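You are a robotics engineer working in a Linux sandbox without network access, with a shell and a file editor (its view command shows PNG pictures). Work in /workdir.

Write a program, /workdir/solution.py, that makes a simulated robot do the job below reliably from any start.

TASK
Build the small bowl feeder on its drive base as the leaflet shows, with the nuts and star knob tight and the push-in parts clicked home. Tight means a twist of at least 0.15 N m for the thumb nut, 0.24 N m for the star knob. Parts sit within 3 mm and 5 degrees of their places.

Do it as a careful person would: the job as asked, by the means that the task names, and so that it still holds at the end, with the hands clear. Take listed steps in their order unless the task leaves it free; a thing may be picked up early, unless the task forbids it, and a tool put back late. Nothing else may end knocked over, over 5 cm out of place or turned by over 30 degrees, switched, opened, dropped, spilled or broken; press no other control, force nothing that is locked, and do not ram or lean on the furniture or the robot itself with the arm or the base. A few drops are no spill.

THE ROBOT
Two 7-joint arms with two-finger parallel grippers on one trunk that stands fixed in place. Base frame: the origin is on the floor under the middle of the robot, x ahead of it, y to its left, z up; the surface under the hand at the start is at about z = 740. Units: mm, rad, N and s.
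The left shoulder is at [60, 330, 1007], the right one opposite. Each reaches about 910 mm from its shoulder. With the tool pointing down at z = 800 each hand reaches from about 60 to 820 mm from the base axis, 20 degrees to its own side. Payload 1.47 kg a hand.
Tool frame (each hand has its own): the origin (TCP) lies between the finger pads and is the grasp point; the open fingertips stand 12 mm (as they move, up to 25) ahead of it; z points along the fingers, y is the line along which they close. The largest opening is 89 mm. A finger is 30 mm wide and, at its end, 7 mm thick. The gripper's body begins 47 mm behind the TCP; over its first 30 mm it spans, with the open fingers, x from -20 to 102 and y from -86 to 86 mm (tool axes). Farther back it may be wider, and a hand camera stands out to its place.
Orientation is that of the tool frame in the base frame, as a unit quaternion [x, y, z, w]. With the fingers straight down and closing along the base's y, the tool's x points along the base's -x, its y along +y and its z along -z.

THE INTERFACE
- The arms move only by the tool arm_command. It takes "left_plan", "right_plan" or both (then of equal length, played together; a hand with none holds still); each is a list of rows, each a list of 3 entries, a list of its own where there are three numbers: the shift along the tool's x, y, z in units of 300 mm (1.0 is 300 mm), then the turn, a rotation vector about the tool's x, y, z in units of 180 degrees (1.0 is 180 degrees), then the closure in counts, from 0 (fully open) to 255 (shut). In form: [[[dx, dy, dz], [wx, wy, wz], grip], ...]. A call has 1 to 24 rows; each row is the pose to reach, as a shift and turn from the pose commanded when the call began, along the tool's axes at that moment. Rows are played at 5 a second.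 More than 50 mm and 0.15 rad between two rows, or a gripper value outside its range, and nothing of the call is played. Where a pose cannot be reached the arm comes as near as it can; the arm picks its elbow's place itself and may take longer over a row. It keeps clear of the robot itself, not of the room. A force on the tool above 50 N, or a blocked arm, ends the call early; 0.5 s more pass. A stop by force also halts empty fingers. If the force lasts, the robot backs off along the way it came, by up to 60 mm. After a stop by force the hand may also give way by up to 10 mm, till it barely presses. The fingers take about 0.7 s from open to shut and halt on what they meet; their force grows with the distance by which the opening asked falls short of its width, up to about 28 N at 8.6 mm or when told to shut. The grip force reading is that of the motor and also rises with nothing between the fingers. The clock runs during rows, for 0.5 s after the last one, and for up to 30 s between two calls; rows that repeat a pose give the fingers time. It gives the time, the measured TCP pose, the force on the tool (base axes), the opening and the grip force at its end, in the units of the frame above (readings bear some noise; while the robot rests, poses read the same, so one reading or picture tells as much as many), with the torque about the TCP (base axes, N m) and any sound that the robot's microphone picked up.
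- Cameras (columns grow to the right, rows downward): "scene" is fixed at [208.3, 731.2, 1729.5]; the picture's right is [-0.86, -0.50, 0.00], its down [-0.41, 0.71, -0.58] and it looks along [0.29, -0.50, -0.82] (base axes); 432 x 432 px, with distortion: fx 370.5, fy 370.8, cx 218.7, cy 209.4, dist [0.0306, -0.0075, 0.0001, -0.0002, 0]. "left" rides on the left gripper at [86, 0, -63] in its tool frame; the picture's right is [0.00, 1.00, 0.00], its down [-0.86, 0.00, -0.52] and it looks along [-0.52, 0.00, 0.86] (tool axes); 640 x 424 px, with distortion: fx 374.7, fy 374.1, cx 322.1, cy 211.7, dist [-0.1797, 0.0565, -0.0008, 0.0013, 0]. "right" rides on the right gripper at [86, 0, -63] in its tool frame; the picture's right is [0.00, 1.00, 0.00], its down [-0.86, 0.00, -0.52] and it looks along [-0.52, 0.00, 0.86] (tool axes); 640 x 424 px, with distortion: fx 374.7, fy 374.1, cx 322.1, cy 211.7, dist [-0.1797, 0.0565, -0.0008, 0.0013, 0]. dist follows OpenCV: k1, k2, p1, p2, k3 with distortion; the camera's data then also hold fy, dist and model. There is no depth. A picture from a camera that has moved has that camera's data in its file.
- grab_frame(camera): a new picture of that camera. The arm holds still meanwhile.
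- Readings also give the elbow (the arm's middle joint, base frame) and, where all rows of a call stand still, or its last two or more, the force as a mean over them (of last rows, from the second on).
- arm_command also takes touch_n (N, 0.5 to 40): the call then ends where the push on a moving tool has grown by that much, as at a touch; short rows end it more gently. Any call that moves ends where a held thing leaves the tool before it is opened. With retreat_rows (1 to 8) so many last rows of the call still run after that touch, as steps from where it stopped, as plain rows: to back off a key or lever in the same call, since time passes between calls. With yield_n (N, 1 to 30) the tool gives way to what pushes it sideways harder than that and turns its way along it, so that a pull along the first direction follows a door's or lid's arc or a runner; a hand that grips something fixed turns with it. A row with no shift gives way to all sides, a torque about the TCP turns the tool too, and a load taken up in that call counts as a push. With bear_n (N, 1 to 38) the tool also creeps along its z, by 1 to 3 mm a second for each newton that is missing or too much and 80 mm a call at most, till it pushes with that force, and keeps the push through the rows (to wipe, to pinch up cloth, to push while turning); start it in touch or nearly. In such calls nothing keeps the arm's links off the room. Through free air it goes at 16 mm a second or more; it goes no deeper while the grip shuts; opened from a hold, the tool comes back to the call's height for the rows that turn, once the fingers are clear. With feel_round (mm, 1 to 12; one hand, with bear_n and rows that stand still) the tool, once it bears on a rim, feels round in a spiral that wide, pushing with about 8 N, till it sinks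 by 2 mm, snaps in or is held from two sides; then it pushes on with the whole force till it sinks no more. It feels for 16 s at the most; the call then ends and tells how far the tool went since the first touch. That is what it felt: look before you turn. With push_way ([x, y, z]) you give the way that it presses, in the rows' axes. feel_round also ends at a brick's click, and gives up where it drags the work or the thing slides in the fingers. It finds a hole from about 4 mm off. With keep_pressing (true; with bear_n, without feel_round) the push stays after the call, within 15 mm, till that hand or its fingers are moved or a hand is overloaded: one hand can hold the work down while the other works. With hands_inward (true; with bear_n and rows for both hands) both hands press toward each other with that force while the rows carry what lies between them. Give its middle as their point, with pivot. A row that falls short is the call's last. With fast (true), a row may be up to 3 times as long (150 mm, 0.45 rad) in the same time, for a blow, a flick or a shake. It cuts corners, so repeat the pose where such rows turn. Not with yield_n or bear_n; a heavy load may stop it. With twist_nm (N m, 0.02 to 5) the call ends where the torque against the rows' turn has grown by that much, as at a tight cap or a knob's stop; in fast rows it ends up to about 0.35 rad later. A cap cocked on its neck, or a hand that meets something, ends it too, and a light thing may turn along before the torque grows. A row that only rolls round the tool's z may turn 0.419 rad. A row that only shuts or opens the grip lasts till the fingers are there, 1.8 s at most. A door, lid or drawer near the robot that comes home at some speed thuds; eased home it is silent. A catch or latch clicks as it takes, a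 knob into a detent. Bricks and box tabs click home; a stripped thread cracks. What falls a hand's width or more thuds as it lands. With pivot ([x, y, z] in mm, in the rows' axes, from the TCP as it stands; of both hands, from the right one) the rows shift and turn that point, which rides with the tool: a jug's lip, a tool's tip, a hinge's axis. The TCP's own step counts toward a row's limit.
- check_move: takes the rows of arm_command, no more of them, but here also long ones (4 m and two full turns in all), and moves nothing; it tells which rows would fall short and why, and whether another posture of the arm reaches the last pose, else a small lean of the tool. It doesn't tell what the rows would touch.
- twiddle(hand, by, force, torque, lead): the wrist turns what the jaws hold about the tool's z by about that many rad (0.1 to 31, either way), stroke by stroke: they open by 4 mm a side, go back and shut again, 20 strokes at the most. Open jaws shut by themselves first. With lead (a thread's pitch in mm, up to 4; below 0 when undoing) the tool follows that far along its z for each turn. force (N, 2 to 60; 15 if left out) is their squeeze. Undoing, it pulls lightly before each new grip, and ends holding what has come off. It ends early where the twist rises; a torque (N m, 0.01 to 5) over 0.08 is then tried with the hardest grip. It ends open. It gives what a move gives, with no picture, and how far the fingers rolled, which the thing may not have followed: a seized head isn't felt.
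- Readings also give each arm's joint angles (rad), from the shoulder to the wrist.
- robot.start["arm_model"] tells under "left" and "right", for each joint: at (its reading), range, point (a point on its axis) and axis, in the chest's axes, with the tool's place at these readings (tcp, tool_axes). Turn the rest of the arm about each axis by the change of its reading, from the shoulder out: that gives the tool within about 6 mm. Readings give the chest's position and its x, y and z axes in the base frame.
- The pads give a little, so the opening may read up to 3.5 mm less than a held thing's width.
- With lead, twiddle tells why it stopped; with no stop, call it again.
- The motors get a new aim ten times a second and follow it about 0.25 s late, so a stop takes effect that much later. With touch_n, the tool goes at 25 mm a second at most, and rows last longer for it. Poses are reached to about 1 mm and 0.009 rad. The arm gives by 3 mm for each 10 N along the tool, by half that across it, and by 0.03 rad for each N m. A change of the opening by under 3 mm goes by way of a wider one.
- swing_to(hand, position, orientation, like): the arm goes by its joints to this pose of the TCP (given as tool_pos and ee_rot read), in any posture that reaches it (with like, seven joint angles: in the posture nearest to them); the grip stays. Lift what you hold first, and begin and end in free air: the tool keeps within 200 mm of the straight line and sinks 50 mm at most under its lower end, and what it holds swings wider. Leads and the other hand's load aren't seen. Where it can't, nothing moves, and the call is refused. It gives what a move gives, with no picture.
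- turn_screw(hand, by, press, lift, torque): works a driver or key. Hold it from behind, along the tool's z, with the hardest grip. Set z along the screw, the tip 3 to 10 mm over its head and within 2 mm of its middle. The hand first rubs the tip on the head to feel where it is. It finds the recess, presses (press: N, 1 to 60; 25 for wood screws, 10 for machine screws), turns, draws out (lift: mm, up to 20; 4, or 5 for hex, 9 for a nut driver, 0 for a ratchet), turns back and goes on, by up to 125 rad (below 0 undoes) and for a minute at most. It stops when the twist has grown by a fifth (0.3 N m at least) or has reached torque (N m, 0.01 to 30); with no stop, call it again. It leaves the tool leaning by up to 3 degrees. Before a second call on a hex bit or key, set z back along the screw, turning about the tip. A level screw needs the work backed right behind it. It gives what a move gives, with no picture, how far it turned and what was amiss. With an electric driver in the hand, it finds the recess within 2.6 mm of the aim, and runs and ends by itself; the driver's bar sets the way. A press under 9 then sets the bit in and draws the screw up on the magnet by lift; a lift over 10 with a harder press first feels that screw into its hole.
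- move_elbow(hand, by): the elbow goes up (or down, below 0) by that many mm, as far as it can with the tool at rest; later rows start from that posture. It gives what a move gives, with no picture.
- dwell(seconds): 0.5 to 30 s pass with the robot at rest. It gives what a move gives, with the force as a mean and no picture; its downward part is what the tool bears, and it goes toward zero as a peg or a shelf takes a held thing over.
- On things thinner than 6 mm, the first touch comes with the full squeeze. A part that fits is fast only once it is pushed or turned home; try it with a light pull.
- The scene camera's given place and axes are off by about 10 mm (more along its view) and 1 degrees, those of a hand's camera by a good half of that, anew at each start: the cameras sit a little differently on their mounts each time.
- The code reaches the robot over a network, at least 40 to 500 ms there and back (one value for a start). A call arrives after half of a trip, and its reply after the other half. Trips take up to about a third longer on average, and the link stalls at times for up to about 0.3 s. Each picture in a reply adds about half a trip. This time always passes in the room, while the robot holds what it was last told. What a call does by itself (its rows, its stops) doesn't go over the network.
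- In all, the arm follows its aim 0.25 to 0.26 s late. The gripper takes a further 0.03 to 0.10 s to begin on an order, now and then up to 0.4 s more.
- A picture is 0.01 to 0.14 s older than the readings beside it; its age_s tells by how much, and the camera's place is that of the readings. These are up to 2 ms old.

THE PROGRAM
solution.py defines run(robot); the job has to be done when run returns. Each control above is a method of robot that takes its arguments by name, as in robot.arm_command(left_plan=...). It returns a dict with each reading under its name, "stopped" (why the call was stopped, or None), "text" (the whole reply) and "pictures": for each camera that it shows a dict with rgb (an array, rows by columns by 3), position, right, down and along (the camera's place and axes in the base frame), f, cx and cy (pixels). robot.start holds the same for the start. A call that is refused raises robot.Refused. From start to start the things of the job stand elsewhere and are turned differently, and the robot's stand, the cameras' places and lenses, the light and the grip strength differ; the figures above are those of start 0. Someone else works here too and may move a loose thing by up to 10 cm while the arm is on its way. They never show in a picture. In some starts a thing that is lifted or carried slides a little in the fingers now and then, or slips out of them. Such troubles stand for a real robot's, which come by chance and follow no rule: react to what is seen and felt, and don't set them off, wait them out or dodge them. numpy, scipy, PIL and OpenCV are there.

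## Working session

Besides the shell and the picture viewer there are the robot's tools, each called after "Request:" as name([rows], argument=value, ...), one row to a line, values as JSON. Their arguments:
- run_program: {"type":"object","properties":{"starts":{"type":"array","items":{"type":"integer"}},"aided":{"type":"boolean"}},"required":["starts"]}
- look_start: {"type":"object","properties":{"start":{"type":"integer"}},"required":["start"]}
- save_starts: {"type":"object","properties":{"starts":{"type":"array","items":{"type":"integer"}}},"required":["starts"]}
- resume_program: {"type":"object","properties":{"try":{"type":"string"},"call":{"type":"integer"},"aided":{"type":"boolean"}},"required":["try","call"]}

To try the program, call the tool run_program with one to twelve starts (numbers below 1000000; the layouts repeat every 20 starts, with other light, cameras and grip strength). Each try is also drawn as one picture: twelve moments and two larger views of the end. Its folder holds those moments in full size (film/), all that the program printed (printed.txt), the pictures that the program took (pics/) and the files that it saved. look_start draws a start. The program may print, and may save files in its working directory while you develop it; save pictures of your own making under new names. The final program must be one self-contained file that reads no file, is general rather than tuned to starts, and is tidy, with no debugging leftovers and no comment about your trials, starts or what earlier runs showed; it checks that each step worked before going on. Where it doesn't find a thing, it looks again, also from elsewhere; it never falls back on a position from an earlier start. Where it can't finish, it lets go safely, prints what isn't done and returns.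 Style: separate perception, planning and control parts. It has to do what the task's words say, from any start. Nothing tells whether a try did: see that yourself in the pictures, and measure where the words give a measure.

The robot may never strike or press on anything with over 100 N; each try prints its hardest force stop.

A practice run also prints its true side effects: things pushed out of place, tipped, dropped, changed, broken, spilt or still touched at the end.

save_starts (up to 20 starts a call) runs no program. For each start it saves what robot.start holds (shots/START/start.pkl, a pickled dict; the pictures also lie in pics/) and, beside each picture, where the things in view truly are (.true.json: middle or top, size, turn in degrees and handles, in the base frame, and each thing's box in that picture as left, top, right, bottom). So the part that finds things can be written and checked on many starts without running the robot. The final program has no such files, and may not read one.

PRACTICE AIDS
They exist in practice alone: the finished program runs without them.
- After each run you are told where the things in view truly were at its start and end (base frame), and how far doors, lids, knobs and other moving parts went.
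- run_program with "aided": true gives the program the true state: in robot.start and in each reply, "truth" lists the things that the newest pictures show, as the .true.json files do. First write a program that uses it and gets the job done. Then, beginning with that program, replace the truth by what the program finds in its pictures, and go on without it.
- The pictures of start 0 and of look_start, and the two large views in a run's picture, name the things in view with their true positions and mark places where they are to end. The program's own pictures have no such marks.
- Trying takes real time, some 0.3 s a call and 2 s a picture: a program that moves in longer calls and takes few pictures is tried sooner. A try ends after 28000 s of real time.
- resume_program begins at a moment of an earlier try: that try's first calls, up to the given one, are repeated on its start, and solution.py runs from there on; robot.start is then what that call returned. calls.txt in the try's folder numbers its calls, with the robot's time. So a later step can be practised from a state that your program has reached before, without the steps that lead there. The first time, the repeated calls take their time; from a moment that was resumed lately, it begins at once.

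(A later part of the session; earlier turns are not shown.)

```bash
cd /workdir && cat src/30_views.py src/35_edges.py src/40_search.py
```

```text
# ======================================================================================
# Perception
# ======================================================================================

MOUNT = np.array([[0, -0.8554, -0.518, 86.1], [1, 0, 0, 0], [0, -0.518, 0.8554, -62.8], [0, 0, 0, 1.0]])

# Hue (degrees), saturation and brightness (0 to 1), each from and to.
COLOURS = {
    "table": (151, 194, 0.13, 0.58, 0.08, 2),
    "yellow": (37, 70, 0.29, 2, 0.12, 2),
    "brass": (34, 75, 0.13, 2, 0.06, 2),
    "orange": (13, 36, 0.45, 2, 0.08, 2),
    "red": (-20, 13, 0.30, 2, 0.10, 2),
    "blue": (200, 236, 0.34, 2, 0.06, 2),
    "green": (112, 151, 0.27, 2, 0.06, 2),
    "cream": (25, 100, -1, 0.29, 0.36, 2),
    "wood": (27, 48, 0.17, 0.60, 0.14, 2),
    "dark": (-99, 399, -1, 0.30, -1, 0.42),
    "grey": (-99, 399, -1, 0.16, 0.18, 2),
    "metal": (-99, 399, -1, 0.25, -1, 2),
}
INKS = ["any", "hole", *COLOURS]


def classify(rgb, colours):
    """How well each pixel fits each of the colours, from 0 to 1."""
    def band(values, low, high, softness):
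        return np.clip(np.minimum(values - low, high - values) / softness + 0.5, 0, 1)

    def fit(colour):
        h0, h1, s0, s1, b0, b1 = COLOURS[colour]
        hue_fit = np.maximum(band(hue, h0, h1, 6), band(saturation, -1, 0.04, 0.04))
        return hue_fit * band(saturation, s0, s1, 0.06) * band(brightness, b0, b1, 0.08)

    hue, saturation, brightness = cv2.split(cv2.cvtColor(rgb / 255, cv2.COLOR_RGB2HSV))
    hue = np.where(hue > 300, hue - 360, hue)
    table = fit("table")
    return [table if colour == "table" else fit(colour) * (1 - table) for colour in colours]


class Camera:
    """A hand's camera: how it really sits on its mount, and how its data differ from the arm's readings."""

    def __init__(self):
        self.offset, self.bias, self.count = np.eye(4), np.zeros(6), 0

    def compare(self, given, tool):
        expected = tool @ MOUNT
        difference = np.r_[expected[:3, 3] - given[:3, 3], rotation_vector(expected @ inverse(given))]
        self.count += 1
        self.bias += (difference - self.bias) / self.count

    def unbiased(self, given):
        result = pose(turn=self.bias[3:]) @ given
        result[:3, 3] = given[:3, 3] + self.bias[:3]
        return result


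class View:
    """A picture from a hand's camera, taken with the tool at rest at a pose."""

    def __init__(self, picture, camera, tool, opening):
        axes = np.transpose([picture["right"], picture["down"], picture["along"]])
        self.camera, self.given = camera, pose(picture["position"], Rotation.from_matrix(axes).as_rotvec())
        camera.compare(self.given, tool)
        self.fingers = Thing(finger_shape(opening), tool)
        self.focal = np.array([picture["f"], picture.get("fy", picture["f"])])
        self.centre = np.array([picture["cx"], picture["cy"]])
        self.distortion = picture.get("dist", [0.0] * 5)
        self.rgb = cv2.GaussianBlur(np.asarray(picture["rgb"], np.float32), (0, 0), 0.6)
        self.size = np.array(self.rgb.shape[1::-1])

    @property
    def frame(self):
        return self.camera.unbiased(self.given) @ self.camera.offset

    @property
    def tool(self):
        return self.camera.unbiased(self.given) @ inverse(MOUNT)

    @property
    def eye(self):
        return self.frame[:3, 3]

    def project(self, points):
        local = place(inverse(self.frame), points)
        x, y = np.moveaxis(local[..., :2] / np.maximum(local[..., 2:], 1.0), -1, 0)
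        k1, k2, p1, p2, k3 = self.distortion
        r2 = x * x + y * y
        scale = 1 + r2 * (k1 + r2 * (k2 + r2 * k3)) + 2 * (p1 * y + p2 * x)
        return np.stack([x * scale + p2 * r2, y * scale + p1 * r2], -1) * self.focal + self.centre

    def inside(self, pixels, margin=0.0):
        return ((pixels > margin) & (pixels < self.size - 1 - margin)).all(-1)


def paint(canvas, thing, eye, to_cells, ink=None):
    """Draws a thing's faces from far to near, each with the number of its colour."""
    corners, starts, normals, colours = thing.shape.faces
    sight = place(inverse(thing.pose), eye) - corners
    cells = np.round(16 * np.clip(to_cells(place(thing.pose, corners)), -2000, 2000)).astype(np.int32)
    depth = np.maximum.reduceat(np.linalg.norm(sight, axis=1), starts[:-1])
    facing = np.flatnonzero((normals * sight[starts[:-1]]).sum(1) >= 0)
    for k in facing[np.argsort(-depth[facing])]:
        cv2.fillPoly(canvas, [cells[starts[k]:starts[k + 1]]], ink or 1 + INKS.index(colours[k]), shift=4)


class Chart:
    """A picture redrawn on a level grid round a point, with the things that are known left blank."""

    def __init__(self, view, centre, half_size, cell, known):
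        self.view, self.eye, self.centre, self.cell = view, view.eye, centre, cell
        self.half = np.ceil(np.broadcast_to(half_size, 2) / cell).astype(int)
        x, y = np.meshgrid(*(np.arange(-half, half + 1) * cell for half in self.half))
        pixels = np.clip(view.project(centre + np.stack([x, y, 0 * x], -1)), -9, 9999).astype(np.float32)
        self.rgb = cv2.remap(view.rgb, pixels, None, cv2.INTER_LINEAR)
        covered = np.zeros(x.shape, np.uint8)
        for thing in [view.fingers, *known]:
            paint(covered, thing, self.eye, lambda points: self.cast(points) + self.half, 1)
        self.open = (view.inside(pixels) & (cv2.dilate(covered, None) == 0)).astype(np.float32)

    def cast(self, points):
        """Where points fall on the grid as seen from the eye, in cells from its centre."""
        rays = points - self.eye
        stretch = (self.eye[2] - self.centre[2]) / np.maximum(-rays[:, 2:], 10.0)
        return (self.eye[:2] + rays[:, :2] * stretch - self.centre[:2]) / self.cell

    def evidence(self, shape):
        """For each of a shape's colours a grid: 1 where it shows, -1 where not, 0 where nothing is known."""
        colours = [*{solid.colour for solid in shape.solids} - {"any"}, "table"]
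        fits = dict(zip(colours, classify(self.rgb, colours)))
        grids = {colour: 2 * fit - 1 for colour, fit in fits.items()}
        grids["around"] = fits["table"] - fits[shape.key]
        light = self.rgb[..., 0] + 10
        grids["hole"] = np.clip(6 * (1 - light / cv2.morphologyEx(light, cv2.MORPH_CLOSE, np.ones((15, 15)))) - 1, -1, 1)
        return {colour: grid * self.open for colour, grid in grids.items()}
def hidden(points, eye, thing):
    """Which of the points a thing hides from the eye."""
    sight, middle = unit(points - eye), thing.middle - eye
    near = np.linalg.norm(np.cross(sight, middle), axis=1) < thing.shape.extent + 1
    result = np.zeros(len(points), bool)
    if near.any():
        into = inverse(thing.pose)
        points, eye = place(into, points[near]), place(into, eye)
        result[near] = np.any([solid.hides(points, eye) for solid in thing.shape.solids], 0)
    return result


def edge_points(thing, view, others):
    """Points a few pixels apart on the visible edges of a thing, and the edges' directions."""
    edges = thing.shape.edges
    sight = place(inverse(thing.pose), view.eye) - edges[:, :3]
    edges = edges[(edges[:, 6:9] * sight).sum(1) * (edges[:, 9:] * sight).sum(1) <= 0]
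    starts, ends = place(thing.pose, edges[:, :3]), place(thing.pose, edges[:, 3:6])
    lengths = np.linalg.norm(view.project(starts) - view.project(ends), axis=1)
    counts = np.clip(np.round(lengths / 3), 1, 60).astype(int)
    which = np.repeat(np.arange(len(edges)), counts)
    part = (np.arange(len(which)) + 0.5 - (np.cumsum(counts) - counts)[which]) / counts[which]
    points = starts[which] + part[:, None] * (ends - starts)[which]
    keep = view.inside(view.project(points), 6)
    for cover in [thing, view.fingers, *others]:
        keep[keep] = ~hidden(points[keep], view.eye, cover)
    return points[keep], unit(ends - starts)[which[keep]], np.minimum(lengths / counts / 3, 1)[which[keep]]


def contrast_across(view, pixels, across, steps):
    """The picture's contrast across each expected edge, at so many pixels from it."""
    lines, along = pixels[:, None] + steps[:, None] * across[:, None], across[:, ::-1] * [1, -1]
    change = sum(side * cv2.remap(view.rgb, (lines + (0.5 * side * across + k * along)[:, None]).astype(np.float32),
                                  None, cv2.INTER_CUBIC, borderMode=cv2.BORDER_REPLICATE)
                 for side in (-1, 1) for k in (-1, 0, 1))
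    return np.linalg.norm(change, axis=2) / 3


def common_shift(view, pixels, across, lengths, reach):
    """The shift in the picture that puts most of the expected edges on real ones."""
    contrast = contrast_across(view, pixels, across, np.arange(-3 * reach, 3 * reach + 1) / 2)
    shifts = np.mgrid[-reach:reach + 1, -reach:reach + 1].reshape(2, -1).T
    hits = np.take_along_axis(contrast / (contrast + 25), np.round(2 * across @ shifts.T + 3 * reach).astype(int), 1)
    return shifts[(lengths @ hits * (1 - 0.05 * (shifts ** 2).sum(1) / reach ** 2)).argmax()]


def seek_edges(view, pixels, across, doubt):
    """How far off the picture's edges lie, across the expected ones, and how clear they are."""
    steps = np.arange(-1, 1.001, 1 / 12) * (max(2.0, 2.2 * doubt) + 0.5)
    contrast = contrast_across(view, pixels, across, steps)
    before, peak, after = contrast[:, :-2], contrast[:, 1:-1], contrast[:, 2:]
    merit = ((peak >= before) & (peak > after)) * peak / (peak + 30) * np.exp(-0.5 * (steps[1:-1] / doubt) ** 2)
    best = np.arange(len(pixels)), merit.argmax(1)
    fine = np.clip(0.5 * (before - after)[best] / np.minimum((before - 2 * peak + after)[best], -1e-6), -1, 1)
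    clarity = np.where(merit[best] > 0, peak[best] ** 2 / (peak[best] ** 2 + 15.0 ** 2), 0)
    return steps[1:-1][best[1]] + fine * (steps[1] - steps[0]), clarity


@dataclass
class EdgeMatch:
    """A thing's edges as measured in one picture."""
    view: View
    points: np.ndarray
    slopes: np.ndarray      # pixels across the edge for each mm that its point moves
    misses: np.ndarray
    clarity: np.ndarray
    lengths: np.ndarray     # the share of edge that each point stands for

    def influence(self, frame):
        """How the edges shift with a shift along, and a turn about, the axes of a frame."""
        return np.c_[self.slopes @ frame[:3, :3], np.cross(self.points - frame[:3, 3], self.slopes) @ frame[:3, :3]]


def match_edges(thing, views, others, doubt):
    """With a doubt of over 3 pixels, the edges are first sought all together."""
    matches = []
    for view in views:
        points, directions, lengths = edge_points(thing, view, others)
        if len(points) >= 8:
            pixels = view.project(points)
            across = unit(view.project(points + 0.1 * directions) - pixels)[:, ::-1] * [-1, 1]
            slopes = ((view.project(points + 0.1 * np.eye(3)[:, None]) - pixels) * across).sum(2).T / 0.1
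            shift = common_shift(view, pixels, across, lengths, doubt) if doubt > 3 else np.zeros(2)
            misses, clarity = seek_edges(view, pixels + shift, across, min(doubt, 2.5))
            matches.append(EdgeMatch(view, points, slopes, misses + across @ shift, clarity, lengths))
    return matches


def robust_step(influence, matches, doubt, leeway, so_far):
    """The change that best explains the edges' misses, held back by each value's leeway."""
    misses = np.concatenate([match.misses for match in matches])
    trust = np.concatenate([match.clarity * match.lengths for match in matches])
    stiffness, step = 1 / np.maximum(leeway, 1e-6) ** 2, np.zeros(len(leeway))
    for tolerance in np.geomspace(2 * doubt, 0.8 * min(doubt, 2.5), 6):
        weighted = influence.T * trust / (1 + ((misses - influence @ step) / tolerance) ** 2) ** 2
        step = np.linalg.solve(weighted @ influence + np.diag(stiffness), weighted @ misses - stiffness * so_far)
    return step


ON_TABLE = np.array([20, 20, 0, 0, 0, 0.3])
MOUNT_LEEWAY = np.array([4, 4, 7, 0.012, 0.012, 0.012])


def refine(thing, views, others, leeway=ON_TABLE, pivot=None, doubts=(5, 2, 1.5, 1, 1)):
    """Moves a thing till its edges lie on those of the pictures.

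    The leeway tells how far it may shift along and turn about the pivot's axes.
    The score is the share of its visible edges that the pictures show."""
    pivot = pose(thing.middle) if pivot is None else pivot
    thing, so_far = replace(thing, score=0.0), np.zeros(6)
    for doubt in doubts:
        matches = match_edges(thing, views, others, doubt)
        if not matches:
            return thing
        step = robust_step(np.vstack([match.influence(pivot) for match in matches]), matches, doubt, leeway, so_far)
        so_far += step
        thing.pose = pivot @ pose(step[:3], step[3:]) @ inverse(pivot) @ thing.pose
        pivot = shifted(pivot, pivot[:3, :3] @ step[:3])
    thing.score = (sum((match.lengths * match.clarity * np.exp(-(match.misses / 1.2) ** 2)).sum() for match in matches)
                   / sum(match.lengths.sum() for match in matches))
    return thing


def calibrate(things, views, others, doubts):
    """Corrects the places of things on the table together with how the cameras sit on their mounts."""
    cameras = list(dict.fromkeys(view.camera for view in views))
    leeway = np.r_[np.tile(MOUNT_LEEWAY, len(cameras)), np.tile(ON_TABLE, len(things))]
    for doubt in doubts:
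        matches, rows = [], []
        for k, thing in enumerate(things, len(cameras)):
            for match in match_edges(thing, views, [other for other in things + others if other is not thing], doubt):
                row = np.zeros((len(match.misses), len(leeway) // 6, 6))
                row[:, cameras.index(match.view.camera)] = -match.influence(match.view.frame)
                row[:, k] = match.influence(thing.pose)
                matches.append(match)
                rows.append(row.reshape(len(row), -1))
        so_far = np.r_[np.ravel([[c.offset[:3, 3], rotation_vector(c.offset)] for c in cameras]), np.zeros(6 * len(things))]
        steps = robust_step(np.vstack(rows), matches, doubt, leeway, so_far).reshape(-1, 2, 3)
        for camera, step in zip(cameras, steps):
            camera.offset = camera.offset @ pose(*step)
        for thing, step in zip(things, steps[len(cameras):]):
            thing.pose = thing.pose @ pose(*step)
def best_views(views, thing, count=4):
    """The pictures that show most of a thing, and from nearest."""
    points = place(thing.pose, thing.shape.corners[::max(1, len(thing.shape.corners) // 24)])

    def merit(view):
        shown = view.inside(view.project(points), 4) & ~hidden(points, view.eye, view.fingers)
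        return shown.mean() / np.linalg.norm(view.eye - thing.middle)
    return [view for view in sorted(views, key=merit, reverse=True)[:count] if merit(view) > 0]


def stencil(thing, chart, half):
    """For each colour, the weights of the cells that should show it; round the thing should be table."""
    canvas = np.zeros(2 * half[::-1] + 1, np.uint8)
    paint(canvas, thing, chart.eye, lambda points: chart.cast(points) + half)
    masks = {INKS[ink - 1]: canvas == ink for ink in np.unique(canvas) if ink > 1}
    masks["around"] = (cv2.dilate(canvas, None, iterations=3) > 0) & (canvas == 0)
    total = sum(np.sqrt(mask.sum()) for mask in masks.values())
    return {colour: (mask / np.sqrt(max(mask.sum(), 1)) / total).astype(np.float32) for colour, mask in masks.items()}


def match_colours(guess, views, known, reach, yaws):
    """The place within reach of a guess, and the turn, at which a thing's colours fit best."""
    shape = guess.shape
    centre = np.r_[guess.pose[:2, 3], guess.middle[2]]
    turned = [Thing(shape, upright(*centre, yaw) @ shifted(guess.pose, -centre)) for yaw in yaws]
    corners = np.vstack([place(thing.pose, shape.corners) for thing in turned])
    cell = max(0.8, min(shape.radius, shape.extent) / 20)
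    steps = int(np.ceil(reach / cell))
    agreement, weight = np.zeros((2, len(yaws), 2 * steps + 1, 2 * steps + 1))
    for view in best_views(views, guess):
        half = np.minimum(np.abs(Chart(view, centre, 0, cell, []).cast(corners)).max(0) + 5, 90).astype(int)
        chart = Chart(view, centre, (half + steps - 0.5) * cell, cell, known)
        evidence = chart.evidence(shape)
        sharpness = min(1.0, 350 / np.linalg.norm(view.eye - centre)) ** 2
        for k, thing in enumerate(turned):
            masks = stencil(thing, chart, half)
            agreement[k] += sharpness * sum(cv2.matchTemplate(evidence[c], masks[c], cv2.TM_CCORR) for c in masks)
            weight[k] += sharpness * cv2.matchTemplate(chart.open, sum(masks.values()), cv2.TM_CCORR)
    scores = agreement / (weight + 0.25)
    k, row, column = np.unravel_index(scores.argmax(), scores.shape)
    return Thing(shape, shifted(turned[k].pose, [(column - steps) * cell, (row - steps) * cell, 0]), scores.max())


def patches(shape, rest, views, known, area):
    """Places where the pictures agree that a shape's key colour lies, the likeliest first."""
    keyed = place(rest, np.vstack([np.vstack([s.foot, s.head]) for s in shape.solids if s.colour == shape.key]))
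    level = np.r_[area.mean(0), TABLE_Z + min(40.0, (keyed[:, 2].mean() + keyed[:, 2].max()) / 2)]
    cell, size = 3.0, min(np.ptp(keyed[:, :2], axis=0).min(), 120.0)
    charts = [Chart(view, level, np.ptp(area, axis=0) / 2, cell, known) for view in views]
    key, table = sum(np.array(classify(chart.rgb, [shape.key, "table"])) * chart.open for chart in charts)
    seen = sum(chart.open for chart in charts)

    def share(grid, spread, doubt):
        return cv2.GaussianBlur(grid, (0, 0), spread / cell) / (cv2.GaussianBlur(seen, (0, 0), spread / cell) + doubt)
    votes = share(key, max(2.4, size / 4), 0.7) * np.minimum(share(table, min(shape.radius, 70.0) + 30, 0.1) / 0.8, 1) ** 2
    span = 2 * int(0.7 * shape.radius / cell) + 3
    peaks = np.argwhere((votes == cv2.dilate(votes, np.ones((span, span)))) & (votes > 0.07))
    peaks = peaks[np.argsort(-votes[tuple(peaks.T)])]
    return level[:2] + (peaks[:, ::-1] - charts[0].half) * cell


def overlap(a, b):
    """Whether two things would take up the same room."""
    small, large = sorted((a, b), key=lambda thing: thing.shape.extent)
    points = place(inverse(large.pose) @ small.pose, 0.7 * small.shape.skin[::3] + 0.3 * small.shape.centre)
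    return np.any([(points @ solid.normals.T < solid.offsets).all(1) for solid in large.shape.solids], 0).mean() > 0.1


def identify(shape, rest, spot, views, known):
    """Fits a thing that rests in a given way to a spot of its colour. The score covers colours and edges."""
    standing = rest[2, 2] > 0.99
    turns = 1 if standing and shape.fold == 0 else 36 // (shape.fold if standing else 1)
    thing = Thing(shape, upright(*spot, TABLE_Z) @ rest)
    thing = match_colours(thing, views, known, 0.7 * shape.extent + 3, np.arange(turns) * PI / 18)
    if thing.score < 0.15:
        return thing
    thing = match_colours(thing, views, known, 0.15 * shape.extent + 2, np.radians([0, -3, 3, -6, 6][:turns]))
    fitted = refine(thing, best_views(views, thing, 5), known)
    return replace(fitted, score=(match_colours(fitted, views, known, 0, [0]).score + fitted.score) / 2)


def search(shape, count, views, known, area, rests=(np.eye(4),)):
    """Up to so many things of a shape in an area (its lowest and highest x and y), the surest first."""
    candidates = []
    for rest in rests:
        for spot in patches(shape, rest, views, known, area)[:count + 4]:
            sure = [thing for thing in candidates if thing.score > 0.5]
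            if len(sure) < count and all(np.hypot(*(thing.middle[:2] - spot)) > shape.radius for thing in sure):
                candidates.append(identify(shape, rest, spot, views, known))
    found = []
    for thing in sorted(candidates, key=lambda thing: -thing.score):
        if DEBUG: print('   cand', shape.name, thing.pose[:2, 3], round(thing.score, 2))
        if len(found) < count and thing.score > 0.3 and not any(overlap(thing, other) for other in known + found):
            found.append(thing)
    return found


def find_bench(views):
    """The area of the table and the leaflet on it, from where any picture shows bare table."""
    centre, cell = np.array([580.0, 0.0, TABLE_Z]), 4.0
    charts = [Chart(view, centre, (480, 800), cell, []) for view in views]
    votes = sum(classify(chart.rgb, ["table"])[0] * chart.open for chart in charts)
    bare = np.uint8(votes > 0.25 * sum(chart.open for chart in charts) + 0.1)
    bare = cv2.morphologyEx(bare, cv2.MORPH_OPEN, None)
    count, labels, boxes, _ = cv2.connectedComponentsWithStats(bare)
    if count < 2:
        return None, None
    left, top, width, height, _ = boxes[1 + boxes[1:, 4].argmax()]
    area = centre[:2] + (np.array([[left, top], [left + width, top + height]]) - charts[0].half) * cell
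    best, leaflet = 0.5, None
    for yaw in np.radians(np.arange(-90, 90, 2)):
        x, y = np.moveaxis(place(upright(yaw=-yaw), np.mgrid[:1, -64:65, -64:65][::-1, 0].transpose(1, 2, 0) * cell), 2, 0)[:2]
        inside = (abs(x) < 97) & (abs(y) < 210)
        front, sides = (abs(x + 105) < 8) & (abs(y) < 210), (abs(x + 37) < 60) & (abs(abs(y) - 218) < 8)
        weights = np.float32(front / front.sum() / 2 + sides / sides.sum() / 2 - 2 * inside / inside.sum())
        scores = cv2.filter2D(np.float32(bare), -1, weights, borderType=cv2.BORDER_CONSTANT)
        _, score, _, spot = cv2.minMaxLoc(scores)
        if score > best:
            best, leaflet = score, Thing(LEAFLET, upright(*(centre[:2] + (spot - charts[0].half) * cell), TABLE_Z, yaw), score)
    return area, leaflet
DEBUG=False
```

```bash
cd /workdir && cat src/50_kinematics.py src/55_clearance.py src/70_hand.py; echo ------; cat dev/xlib.py dev/e5.py dev/e4.py dev/all.py dev/off.py dev/mk.py dev/xl.py dev/pics.py dev/build.py dev/lib.py
```

```text
# ======================================================================================
# Planning
# ======================================================================================

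def pointing_down(position, yaw, lean=0.0):
    """The tool pointing down. At yaw 0 its camera looks ahead; lean tips the fingers that way."""
    return upright(*position, yaw) @ pose(turn=(0, PI - lean, 0))


def tool_yaw(tool):
    return np.arctan2(-tool[0, 1], tool[1, 1])


class Arm:
    """The kinematics of one arm, in the posture with the elbow up."""
    REST = np.array([0.0, 0.0, 0.0, 1.8, 0.0, 1.34, 0.0])
    FREE = [0, 1, 3, 4, 5, 6]
    STRAIGHTEST = 0.62      # the elbow's angle, a little short of full stretch

    def __init__(self, model, chest):
        self.at = np.array(model["at"])
        self.limits = np.array(model["range"])
        self.points = place(chest, model["point"])
        self.axes = np.array(model["axis"]) @ chest[:3, :3].T
        self.tool = np.eye(4)
        self.tool[:3] = np.c_[np.transpose(model["tool_axes"]), model["tcp"]]
        self.tool = chest @ self.tool
        self.shoulder = self.points[1]
        self.sense = np.sign(self.axes[0, 2])

    def forward(self, joints):
        """The tool's pose, and a point on each joint's axis with that axis."""
        frame, points, axes = np.eye(4), [], []
        for point, axis, turn in zip(self.points, self.axes, joints - self.at):
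            points.append(place(frame, point))
            axes.append(frame[:3, :3] @ axis)
            step = pose(turn=axis * turn)
            step[:3, 3] = point - step[:3, :3] @ point
            frame = frame @ step
        return frame @ self.tool, np.array(points), np.array(axes)

    def polar(self, tool):
        """Bearing and distance from the shoulder, and the wrist's roll (0 with the camera outward)."""
        dx, dy = tool[:2, 3] - self.shoulder[:2]
        bearing = np.arctan2(dy, dx)
        return bearing, np.hypot(dx, dy), wrap(tool_yaw(tool) - bearing - PI)

    def solve(self, tool):
        """The joint angles for a pose of the tool, or None where it is out of reach."""
        bearing, reach, roll = self.polar(tool)
        if reach > 880:
            return None
        joints = self.REST.copy()
        joints[[0, 6]] = self.sense * bearing, -self.sense * roll
        for _ in range(25):
            now, points, axes = self.forward(joints)
            turn = cv2.Rodrigues(tool[:3, :3] @ now[:3, :3].T)[0].ravel()
            error = np.r_[(tool[:3, 3] - now[:3, 3]) / 300, turn]
            if np.abs(error).max() < 2e-3:
                margin = np.minimum(joints - self.limits[:, 0], self.limits[:, 1] - joints)
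                return joints if margin.min() > 0.05 and margin[6] > 0.25 and joints[5] > 0.3 else None
            slope = np.c_[np.cross(axes, now[:3, 3] - points) / 300, axes][self.FREE]
            step = np.linalg.solve(slope @ slope.T + 1e-3 * np.eye(6), slope @ error)
            joints[self.FREE] += step * min(1.0, 0.5 / np.abs(step).max())
            joints[3] = max(joints[3], self.STRAIGHTEST)
        return None


def box_distance(points, boxes):
    """The least distance between any point and any box; below 0 where one lies inside."""
    middles, halves = (boxes[:, 1::2] + boxes[:, ::2]) / 2, (boxes[:, 1::2] - boxes[:, ::2]) / 2
    least = np.inf
    for middle, half in zip(middles, halves):
        over = np.abs(points - middle) - half
        worst = over.max(1)
        over = over[worst < least]
        if len(over):
            least = min(least, worst.min() if worst.min() < 0 else np.linalg.norm(np.maximum(over, 0), axis=1).min())
    return least


class Obstacles:
    """The surfaces that a hand has to keep off."""
    AMPLE = 30.0
    LINK_RADIUS = 55.0

    def __init__(self, things):
        self.points = np.vstack([place(thing.pose, thing.shape.skin) for thing in things] + [np.zeros((1, 3))])

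    def clearance(self, tool, opening, load=None):
        """The gap round the hand and round a load given as a shape and its pose in the hand."""
        near = np.hypot(*(self.points[:, :2] - tool[:2, 3]).T) < 260
        points = self.points[near & (self.points[:, 2] > tool[2, 3] - (230 if load else 65))]
        if not len(points):
            return self.AMPLE
        local = place(inverse(tool), points)
        local[:, 1] = np.abs(local[:, 1])
        gap = min(self.AMPLE, box_distance(local, gripper_boxes(opening)))
        if load:
            bounds = np.c_[load.shape.corners.min(0), load.shape.corners.max(0)].reshape(1, 6)
            gap = min(gap, box_distance(place(inverse(tool @ load.pose), points), bounds))
        return gap

    def arm_clearance(self, arm, joints):
        """The gap round the forearm and the wrist."""
        elbow, wrist, flange = arm.forward(joints)[1][[3, 5, 6]]
        points = self.points[self.points[:, 2] > min(elbow[2], wrist[2], flange[2]) - self.LINK_RADIUS - self.AMPLE]
        gap = self.AMPLE
        for start, end in ((elbow, wrist), (wrist, flange)) if len(points) else ():
            part = np.clip((points - start) @ (end - start) / np.sum((end - start) ** 2), 0, 1)
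            away = np.linalg.norm(points - start - part[:, None] * (end - start), axis=1)
            gap = min(gap, away.min() - self.LINK_RADIUS)
        return gap


def straight(start, goal, step=45.0, turn_step=0.13):
    """Poses along the direct way, the goal included."""
    turn = rotation_vector(inverse(start) @ goal)
    count = max(1, int(np.ceil(max(distance(start, goal) / step, np.linalg.norm(turn) / turn_step))))
    return [shifted(start @ pose(turn=turn * k / count), (goal[:3, 3] - start[:3, 3]) * k / count)
            for k in range(1, count + 1)]


def raised(arm, tool, height):
    """The tool lifted to a height, and drawn in or out till the arm reaches it; with its joint angles."""
    inward = np.r_[unit(arm.shoulder[:2] - tool[:2, 3]), 0] * np.sign(arm.polar(tool)[1] - 450)
    for shift in range(0, 200, 20):
        high = shifted(tool, (height - tool[2, 3]) * UP + shift * inward)
        joints = arm.solve(high)
        if joints is not None:
            return high, joints
    return None, None


@dataclass
class Route:
    """Straight up, across by the joints, and straight down."""
    rise: list
    over: np.ndarray
    joints: np.ndarray
    gap: float


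def plan_route(arm, obstacles, start, goal, opening, load=None):
    """The lowest route that is well clear of everything, else the clearest; None if there is none."""
    hang = max(start[2, 3] - place(start @ load.pose, load.shape.corners)[:, 2].min() if load else 0.0, 28.0)
    routes = []
    for height in np.arange(90, 340, 30) + TABLE_Z + hang:
        (high, first), (over, last) = (raised(arm, tool, max(height, tool[2, 3])) for tool in (start, goal))
        if high is None or over is None:
            continue
        count = int(np.abs(last - first)[[0, 1, 3, 6]].dot([14, 14, 10, 4])) + 2
        postures = np.linspace(first, last, count)
        across = [arm.forward(joints)[0] for joints in postures]
        upright_legs = straight(start, high, 25.0)[1:] + straight(goal, over, 25.0)[1:]
        gap = min([obstacles.clearance(tool, opening, load) for tool in across]
                  + [obstacles.clearance(tool, opening, load) + 18 for tool in upright_legs]
                  + [obstacles.arm_clearance(arm, joints) for joints in postures[::2]])
        routes.append(Route(straight(start, high), over, last, gap))
        if gap > 20:
            break
    return max(routes, key=lambda route: route.gap, default=None)
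# ======================================================================================
# Control
# ======================================================================================

class Trouble(Exception):
    """A step that did not work out as planned."""


class Link:
    """The robot, and its latest readings."""

    def __init__(self, robot):
        self.robot, self.reading = robot, robot.start

    def call(self, control, **arguments):
        try:
            self.reading = getattr(self.robot, control)(**arguments)
        except self.robot.Refused as refusal:
            raise Trouble(f"{control} was refused: {refusal}") from refusal
        return self.reading


class Hand:
    """One arm with its gripper and its camera."""
    SHUT = 255

    def __init__(self, link, side):
        self.link, self.side = link, side
        chest = np.eye(4)
        chest[:3] = np.c_[np.transpose(link.reading["chest axes"]), link.reading["chest position"]]
        self.arm = Arm(link.reading["arm_model"][side], chest)
        self.camera = Camera()
        self.closure = 0
        self.load = None        # the part in the fingers, with its pose in the tool's frame

    def read(self, name):
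        return self.link.reading[f"{self.side}_{name}"]

    @property
    def tool(self):
        return pose(self.read("tool_pos"), Rotation.from_quat(self.read("ee_rot")).as_rotvec())

    @property
    def opening(self):
        return self.read("gripper_width")

    def look(self):
        picture = self.link.robot.grab_frame(camera=self.side)["pictures"][self.side]
        return View(picture, self.camera, self.tool, self.opening)

    def play(self, way, **options):
        """Passes through poses of the tool in one call."""
        into = inverse(self.tool)
        rows = [[((into @ tool)[:3, 3] / 300).tolist(), (rotation_vector(into @ tool) / PI).tolist(), self.closure]
                for tool in way]
        return self.link.call("arm_command", **{f"{self.side}_plan": rows}, **options)

    def move(self, goal, step=40.0, **options):
        """Goes straight to a pose."""
        way = straight(self.tool, goal, step)
        while len(way) > 23:
            self.play(way[:23], **options)
            way = straight(self.tool, goal, step)
        return self.play(way + way[-1:], **options)

    def settle(self, goal, within=0.35):
        """Corrects the pose till the readings show the goal."""
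        for _ in range(3):
            if distance(self.tool, goal) < within and np.linalg.norm(rotation_vector(inverse(self.tool) @ goal)) < 0.005:
                break
            self.move(goal)

    def swing(self, goal, joints):
        return self.link.call("swing_to", hand=self.side, position=goal[:3, 3].tolist(), like=joints.tolist(),
                              orientation=Rotation.from_matrix(goal[:3, :3]).as_quat().tolist())

    def travel(self, goal, obstacles):
        route = plan_route(self.arm, obstacles, self.tool, goal, self.opening, self.load)
        if route is None or route.gap < 5:
            raise Trouble("no clear route")
        if distance(self.tool, route.rise[-1]) > 5:
            self.move(route.rise[-1])
        self.swing(route.over, route.joints)
        self.move(goal)

    def aim_fingers(self, opening):
        self.closure = int(np.clip(round(self.SHUT * (1 - opening / FULL_OPENING)), 0, self.SHUT))

    def set_fingers(self, opening):
        self.aim_fingers(opening)
        return self.play([self.tool])
------
# dev helpers appended to experiments
import pickle, base64, json
SH={s.name:s for s in [BASE,LEAFLET,RACK,FULL_RACK,PILLAR,POST,*LOOSE]}
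np.set_printoptions(precision=2,suppress=True,linewidth=200)
def gpose(width,tip,yaw,lean=0.,x=0.,y=0.):
    T=pointing_down([x,y,tip+15.5*abs(np.sin(lean))+6*np.cos(lean)],yaw,lean)
    return shifted(T,-T[:3,2]*(fingertip(width)-6))
class X:
    def __init__(s,robot,resume=False):
        offs,K,start=pickle.loads(base64.b64decode(STATE))
        s.link=Link(robot); now=s.link.reading; s.link.reading=dict(start,**{k:v for k,v in now.items() if k in()})
        s.H={h:Hand(s.link,h) for h in('left','right')}; s.link.reading=now
        for h in s.H: s.H[h].camera.offset=offs[h]
        s.K=[Thing(SH[n],p) for n,p in K]; s.base=s.K[0]; s.log=[]
        if not resume:
            for h in s.H.values(): T=s.parkpose(h); h.swing(T,h.arm.solve(T))
    def parkpose(s,h): return pointing_down([330,430*np.sign(h.arm.shoulder[1]),1100],np.sign(h.arm.shoulder[1])*PI*.75)
    def park(s,h): h.travel(s.parkpose(h),Obstacles(s.K))
    def get(s,shape): return [k for k in s.K if k.shape is shape and not k.fitted][0]
    def look(s,h,tag):
        v=h.look(); s.log.append(dict(tag=tag,hand=h.side,truth=None,load=h.load and (h.load.shape.name,h.load.pose.tolist()),**{k:x for k,x in s.link.reading.items() if k not in('pictures','text','truth','arm_model')})); json.dump(s.log,open('log.json','w')); return v
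    def say(s,h,tag,ref=None):
        r=s.link.reading; P=h.tool@h.load.pose if h.load else h.tool
        extra={k:v for k,v in r.items() if not k.startswith(('left','right','chest')) and k not in('t','pictures','text','truth') and v}
        print('%s t=%.0f'%(tag,r['t']),(P[:3,3]-(ref[:3,3] if ref is not None else 0)).round(1),'F',r.get(h.side+'_mean force',h.read('ft_force')),'w',h.opening,extra or '')
    def choose(s,h,thing,seats,width,tip,yaws,x=0,y=0,leans=(0,)):
        others=Obstacles([k for k in s.K if k is not thing]); best=None
        for lean in leans:
          for yaw in yaws:
            G=gpose(width,tip,yaw,lean,x,y); A=thing.pose@G
            if h.arm.solve(A) is None or h.arm.solve(shifted(A,60*UP)) is None: continue
            ga=min(others.clearance(shifted(A,d*UP),width+14) for d in(0,30,60))
            for S in seats:
                B=S@G
                if h.arm.solve(B) is None or h.arm.solve(shifted(B,80*UP)) is None: continue
                gb=others.clearance(B,width+10); c=min(ga,12)+min(gb,12)-abs(lean)*20-abs(h.arm.polar(A)[2])*.5-abs(h.arm.polar(B)[2])*.5
                if best is None or c>best[0]: best=(c,G,S,ga,gb)
        print(thing.shape.name,'gaps',np.array(best[3:])); return best[1],best[2]
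    def pick(s,h,thing,G,width,lift=40,margin=14):
        others=[k for k in s.K if k is not thing]; O=Obstacles(s.K)
        h.aim_fingers(width+margin); h.travel(shifted(thing.pose@G,60*UP),O)
        v=s.look(h,'hover '+thing.shape.name); r=refine(thing,[v],others,leeway=ON_TABLE*[1,1,1,1,1,thing.shape.fold>0])
        print(' seen',(r.pose-thing.pose)[:2,3],'%.2f'%r.score); thing.pose=r.pose
        A=thing.pose@G; h.move(A,25,touch_n=10) if 0 else h.move(A,25); e=h.tool[:3,3]-A[:3,3]; h.settle(A); print(' err',e,h.tool[:3,3]-A[:3,3])
        h.set_fingers(0); s.say(h,' shut'); h.load=Thing(thing.shape,inverse(h.tool)@thing.pose); h.load.pose[1,3]=inverse(G)[1,3]
        s.K.remove(thing); h.move(shifted(h.tool,lift*UP),20); s.say(h,' lifted')
    def inhand(s,h):
        v=s.look(h,'held '+h.load.shape.name); t=Thing(h.load.shape,v.tool@h.load.pose)
        r=refine(t,[v],[],np.array([3,.5,3,.02,.15,.02]),v.tool,(5,2,1.5,1,1)); d=inverse(v.tool)@r.pose@inverse(h.load.pose)
        print(' held',d[:3,3],np.degrees(rotation_vector(d)),'%.2f'%r.score); return inverse(v.tool)@r.pose
    def above(s,h,S,height):
        B=shifted(S,height*UP)@inverse(h.load.pose); h.travel(B,Obstacles(s.K)); return B
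    def release(s,h,S,width,up=60):
        t=Thing(h.load.shape,h.tool@h.load.pose,fitted=True); h.load=None; h.set_fingers(width+10); s.say(h,' open'); h.move(shifted(h.tool,up*UP),25)
        v=s.look(h,'placed '+t.shape.name); r=refine(t,[v],s.K,np.array([2,2,3,.03,.03,.1*(t.shape.fold>0)])); d=inverse(S)@r.pose
        print(' placed',d[:3,3],np.degrees(rotation_vector(d)),'%.2f'%r.score); s.K.append(r); return r
def seat(x,shape,at,width,tip,yaws,sym,entry,h,gx=0,gy=0,presses=(8,16,24),thing=None):
    h=x.H[h]; t=thing or x.get(shape)
    G,S=x.choose(h,t,[x.base.pose@at@upright(yaw=a) for a in sym],width,tip,yaws,gx,gy)
    x.pick(h,t,G,width); x.above(h,S,entry+25); x.inhand(h)
    B=S@inverse(h.load.pose); h.move(shifted(B,(entry+4)*UP)); h.settle(shifted(B,(entry+4)*UP)); x.say(h,' over',S)
    r=h.move(shifted(B,-3*UP),3,touch_n=3); x.say(h,' touch',S)
    for f in presses:
        r=h.play([h.tool]*6,bear_n=f); x.say(h,' bear %d'%f,S)
    if shape is KNOB: print(r['text'])
    x.inhand(h); return x.release(h,S,width)
R24=np.arange(24)*PI/12
def run(robot):
    x=X(robot)
    seat(x,KNOB,upright(-32,-170,45),23.6,4,R24,R24,13,'right')
    seat(x,FUSE,upright(13,-170,44.6),16.4,15,R24,R24,12.4,'right')
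    seat(x,RELAY,upright(58,-170,44.6),27.3,15,(0,PI),(0,PI),9,'right')
    x.park(x.H['right'])
    seat(x,COIL,upright(0,0,40),48,30,R24,R24,74.5,'left')
class H:
    def __init__(s,robot,side,st):
        s.r=robot; s.side=side; s.st=st; s.arm=Arm(robot.start['arm_model'][side],pose(robot.start['chest position']))
    @property
    def tool(s):
        l=s.st['last']; T=np.eye(4); T[:3,:3]=Rotation.from_quat(l[s.side+'_ee_rot']).as_matrix(); T[:3,3]=l[s.side+'_tool_pos']; return T
    def play(s,way):
        way=way+way[-1:]
        while way:
            now=inverse(s.tool); part,way=way[:22],way[22:]
            part=straight(s.tool,part[0],48,.14)+part[1:]
            rows=[[((now@T)[:3,3]/300).tolist(),(rotation_vector(now@T)/PI).tolist(),0] for T in part]
            s.st['last']=s.r.arm_command(**{s.side+'_plan':rows})
    def go(s,T):
        s.play(plan_route(s.arm,Obstacles([]),s.tool,T,88)); 
        pass
def run(robot):
    import json
    st={'last':robot.start}; log=[]; blue=[]
    def snap(h,tag):
        r=robot.grab_frame(camera=h.side); l=st['last']
        log.append(dict(tag=tag,hand=h.side,truth=r.get('truth'),**{k:v for k,v in l.items() if k not in('pictures','text','truth')}))
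        p=r['pictures'][h.side]; im=p['rgb'].astype(float)
        m=((im[...,2]>1.5*im[...,0])&(im[...,2]>1.2*im[...,1])).astype('u1'); m[330:]=0
        n,lab,s,ce=cv2.connectedComponentsWithStats(m)
        for k in range(1,n):
            if s[k,4]>5000 and s[k,4]>0.55*s[k,2]*s[k,3] and .7<s[k,2]/s[k,3]<1.5:
                d=p['along']+p['right']*(ce[k,0]-p['cx'])/p['f']+p['down']*(ce[k,1]-p['cy'])/p['f']
                blue.append(p['position']+d*(775-p['position'][2])/d[2])
    hands=[H(robot,s,st) for s in('left','right')]
    def park(h): return pointing_down([330,430*np.sign(h.arm.shoulder[1]),1100],np.sign(h.arm.shoulder[1])*PI*.75)
    for h in hands:
        T=park(h); t0=st['last']['t']
        st['last']=robot.swing_to(hand=h.side,position=T[:3,3].tolist(),orientation=Rotation.from_matrix(T[:3,:3]).as_quat().tolist(),like=h.arm.solve(T).tolist())

    for h in hands:
        s=np.sign(h.arm.shoulder[1])
        for y,yaw in ((386,1),(66,1),(254,-1),(574,-1)):
            h.go(pointing_down([510,s*y,1080],s*yaw*PI/2)); snap(h,'survey')
        h.go(park(h))
    c=np.median(blue,0)
    for h in hands:
        s=np.sign(h.arm.shoulder[1]); B=c+[-10,-45,0]
        for roll,lean in ((2.1,0),(0,-.25),(-2.1,.1)):
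            b=np.arctan2(*(B[:2]-h.arm.shoulder[:2])[::-1])
            T=pointing_down([0,0,0],b+PI+roll*s,lean); al=T[:3,:3]@[-.518,0,.855]; cam=T[:3,:3]@[86,0,-63]
            T[:3,3]=B+al*((975+cam[2]-B[2])/al[2])-cam
            if h.arm.solve(T) is None: print('no'); continue
            h.go(T); snap(h,'base')
        h.go(park(h))
    json.dump(log,open('log.json','w'))
from off import *
from boot import truthpose
from multiprocessing import Pool
def fmt(cams): return [np.r_[c.offset[:3,3],100*rotation_vector(c.offset)] for c in cams.values()]
def f(d):
    V,cams,truth=loadviews(d); t0=time.time(); S=[v for v in V if v.tag=='survey']; out=[d]
    area,L=find_bench(S); b=search(BASE,1,S,[],area)
    if not b: import lib; lib.DEBUG=True; return
    b=b[0]; out.append('base %.2f'%b.score)
    calibrate([b],S,[],(16,10,6,2))
    calibrate([b],V,[],(16,10,6,4,2,1.5,1)); out.append(fmt(cams))
    area,L=find_bench(V); K=[b,L]
    for shape,n in [(FULL_RACK,1),*LOOSE.items()]:
        f=search(shape,n,V,K,area)
        K+=f
        if len(f)<n: out.append('LACK '+shape.name)
    t1=time.time()
    calibrate([k for k in K if k.shape is not LEAFLET],V,[k for k in K if k.shape is LEAFLET],(2,1,1)); out.append(fmt(cams))
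    out.append(' '.join('%s %.2f'%(t.shape.name.split()[-1],t.score) for t in K)+' %.0f %.0f'%(t1-t0,time.time()-t1))
    E=[]
    for t in map(truthpose,truth):
        if t.shape in LOOSE and t.shape not in(PLATE,SWITCH,BOWL):
            e=min([(k.middle-t.middle)[:2] for k in K if k.shape is t.shape]+[np.array([99,99])],key=np.linalg.norm); E.append(e)
            if np.linalg.norm(e)>2: out.append(('MISS',t.shape.name,t.middle,e))
    out.append(('err',np.median(E,0),np.std(E,0),'base',b.pose[:2,3],np.degrees(yaw_of(b.pose)).round(2)))
    out.append(' '.join('%.2f'%np.linalg.norm((r.pose-b.pose)[:2,3]) for r in (refine(b,[v],K[1:],doubts=(3,2,1,1)) for v in V) if r.score))
    print('\n   '.join(map(str,out)))
    pickle.dump(({k:c.offset for k,c in cams.items()},[(t.shape.name,t.pose) for t in K]),open(d+'/scene.pkl','wb'))
    sheet([overlay(V[i],K,1.2) for i in (1,2,5,7)],2,'v/s%d.png'%RUNS.index(d))
if __name__=='__main__':
    cv2.setNumThreads(1)
    with Pool(2) as p: p.map(f,[RUNS[int(a)] for a in sys.argv[1:]] or RUNS,1)
from lib import *
NAMES={'fuse carrier':FUSE,'plug-in relay':RELAY,'leaf spring pack':SPRING}
for s in [*LOOSE,PILLAR,POST]: NAMES[s.name]=s
def loadpic(f):
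    p=json.load(open(f+'.json')); p['rgb']=cv2.imread(f+'.png')[:,:,::-1].copy(); return p
def loadviews(d):
    log=json.load(open(d+'/log.json'))
    fs=[f[:-4] for f in sorted(glob.glob(d+'/pics/*.png')) if not os.path.basename(f).startswith('000')]
    cams={'left':Camera(),'right':Camera()}; out=[]; truth={}
    for f,l in zip(fs,log):
        v=View(loadpic(f),cams[l['hand']],pose(l[l['hand']+'_tool_pos'],Rotation.from_quat(l[l['hand']+'_ee_rot']).as_rotvec()),l[l['hand']+'_gripper_width']); v.tag=l['tag']; v.hand=l['hand']; v.log=l; out.append(v)
        for t in l['truth'] or []: truth[(t['name'],tuple(t['centre']))]=t
    return out,cams,list(truth.values())
def sheet(ims,cols,path,scale=1):
    ims=[cv2.resize(i,None,fx=scale,fy=scale,interpolation=cv2.INTER_CUBIC if scale>1 else cv2.INTER_AREA) for i in ims]
    h=max(i.shape[0] for i in ims); w=max(i.shape[1] for i in ims)
    ims=[cv2.copyMakeBorder(i,0,h-i.shape[0],0,w-i.shape[1],cv2.BORDER_CONSTANT) for i in ims]
    while len(ims)%cols: ims.append(np.zeros_like(ims[0]))
    cv2.imwrite(path,np.vstack([np.hstack(ims[r:r+cols]) for r in range(0,len(ims),cols)])[:,:,::-1])
def overlay(v,things,s=1,crop=None,size=300,others=None):
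    uv=[v.project(edge_points(t,v,[o for o in (others if others is not None else things) if o is not t])[0]) for t in things]
    uv=np.vstack(uv+[np.zeros((0,2))])
    M=np.array([[s,0,0],[0,s,0.]]); shape=tuple((v.size*s).astype(int))
    if crop is not None:
        c=v.project(place(crop.pose,crop.shape.corners)); c=np.clip(c,0,v.size); m=(c.min(0)+c.max(0))/2; s=size/((c.max(0)-c.min(0)).max()+24)
        M=np.array([[s,0,size/2-m[0]*s],[0,s,size/2-m[1]*s]]); shape=(size,size)
    im=cv2.warpAffine((255*(v.rgb/255.)**.75).astype('u1'),M,shape,flags=cv2.INTER_CUBIC)
    for p in uv*s+M[:,2]: cv2.circle(im,tuple(np.round(p*16).astype(int)),12,(255,0,255),-1,cv2.LINE_AA,4)
    return im
RUNS=['runs/006_start1']+sorted(glob.glob('runs/007_*'))
import sys,pickle,base64,subprocess
run,prog=sys.argv[1:3]
offs,K=pickle.load(open(run+'/scene.pkl','rb'))
st=pickle.load(open('shots/%s/start.pkl'%run.split('start')[1],'rb'))
st={k:v for k,v in st.items() if k in('arm_model','chest axes','chest position')}
open('/tmp/state.py','w').write('STATE=%r\n'%base64.b64encode(pickle.dumps((offs,K,st))))
subprocess.run(['python','dev/build.py','/tmp/state.py','dev/xlib.py',prog])
from off import *
SH={s.name:s for s in [BASE,LEAFLET,RACK,FULL_RACK,PILLAR,POST,*LOOSE]}
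def xload(d,scene):
    offs,K=pickle.load(open(scene+'/scene.pkl','rb'))
    V,cams,_=loadviews(d)
    for k in cams: cams[k].offset=offs[k]
    for v in V:
        v.load=v.log.get('load') and Thing(SH[v.log['load'][0]],v.tool@np.array(v.log['load'][1]))
    return V,[Thing(SH[n],p) for n,p in K]
from off import *
d=sys.argv[1]; fs=[f for f in sorted(glob.glob(d+'/pics/*.png')) if not os.path.basename(f).startswith('000')]
sel=eval(sys.argv[2]) if len(sys.argv)>2 else range(len(fs)); cols=int(sys.argv[3]) if len(sys.argv)>3 else 4; sc=float(sys.argv[4]) if len(sys.argv)>4 else .7
ims=[]
for k in sel:
    im=(255*(cv2.imread(fs[k])[:,:,::-1]/255.)**.8).astype('u1').copy(); cv2.putText(im,'%d %s'%(k%len(fs),os.path.basename(fs[k])[:-4]),(5,20),0,.7,(255,0,255),2); ims.append(im)
sheet(ims,cols,'v/a.png',sc)
import glob,sys
text=''
for f in sorted(glob.glob('/workdir/src/*.py'))+sys.argv[1:]:
    text+=open(f).read().strip('\n')+'\n\n\n'
open('/workdir/solution.py','w').write(text.rstrip('\n')+'\n')
compile(text,'solution.py','exec'); print(text.count('\n'),'lines')
import glob, sys, json, pickle, os, time
sys.path.insert(0,'/workdir/dev')
for _f in sorted(glob.glob('/workdir/src/*.py')): exec(compile(open(_f).read(),_f,'exec'))
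np.set_printoptions(precision=2,suppress=True,linewidth=200)
```

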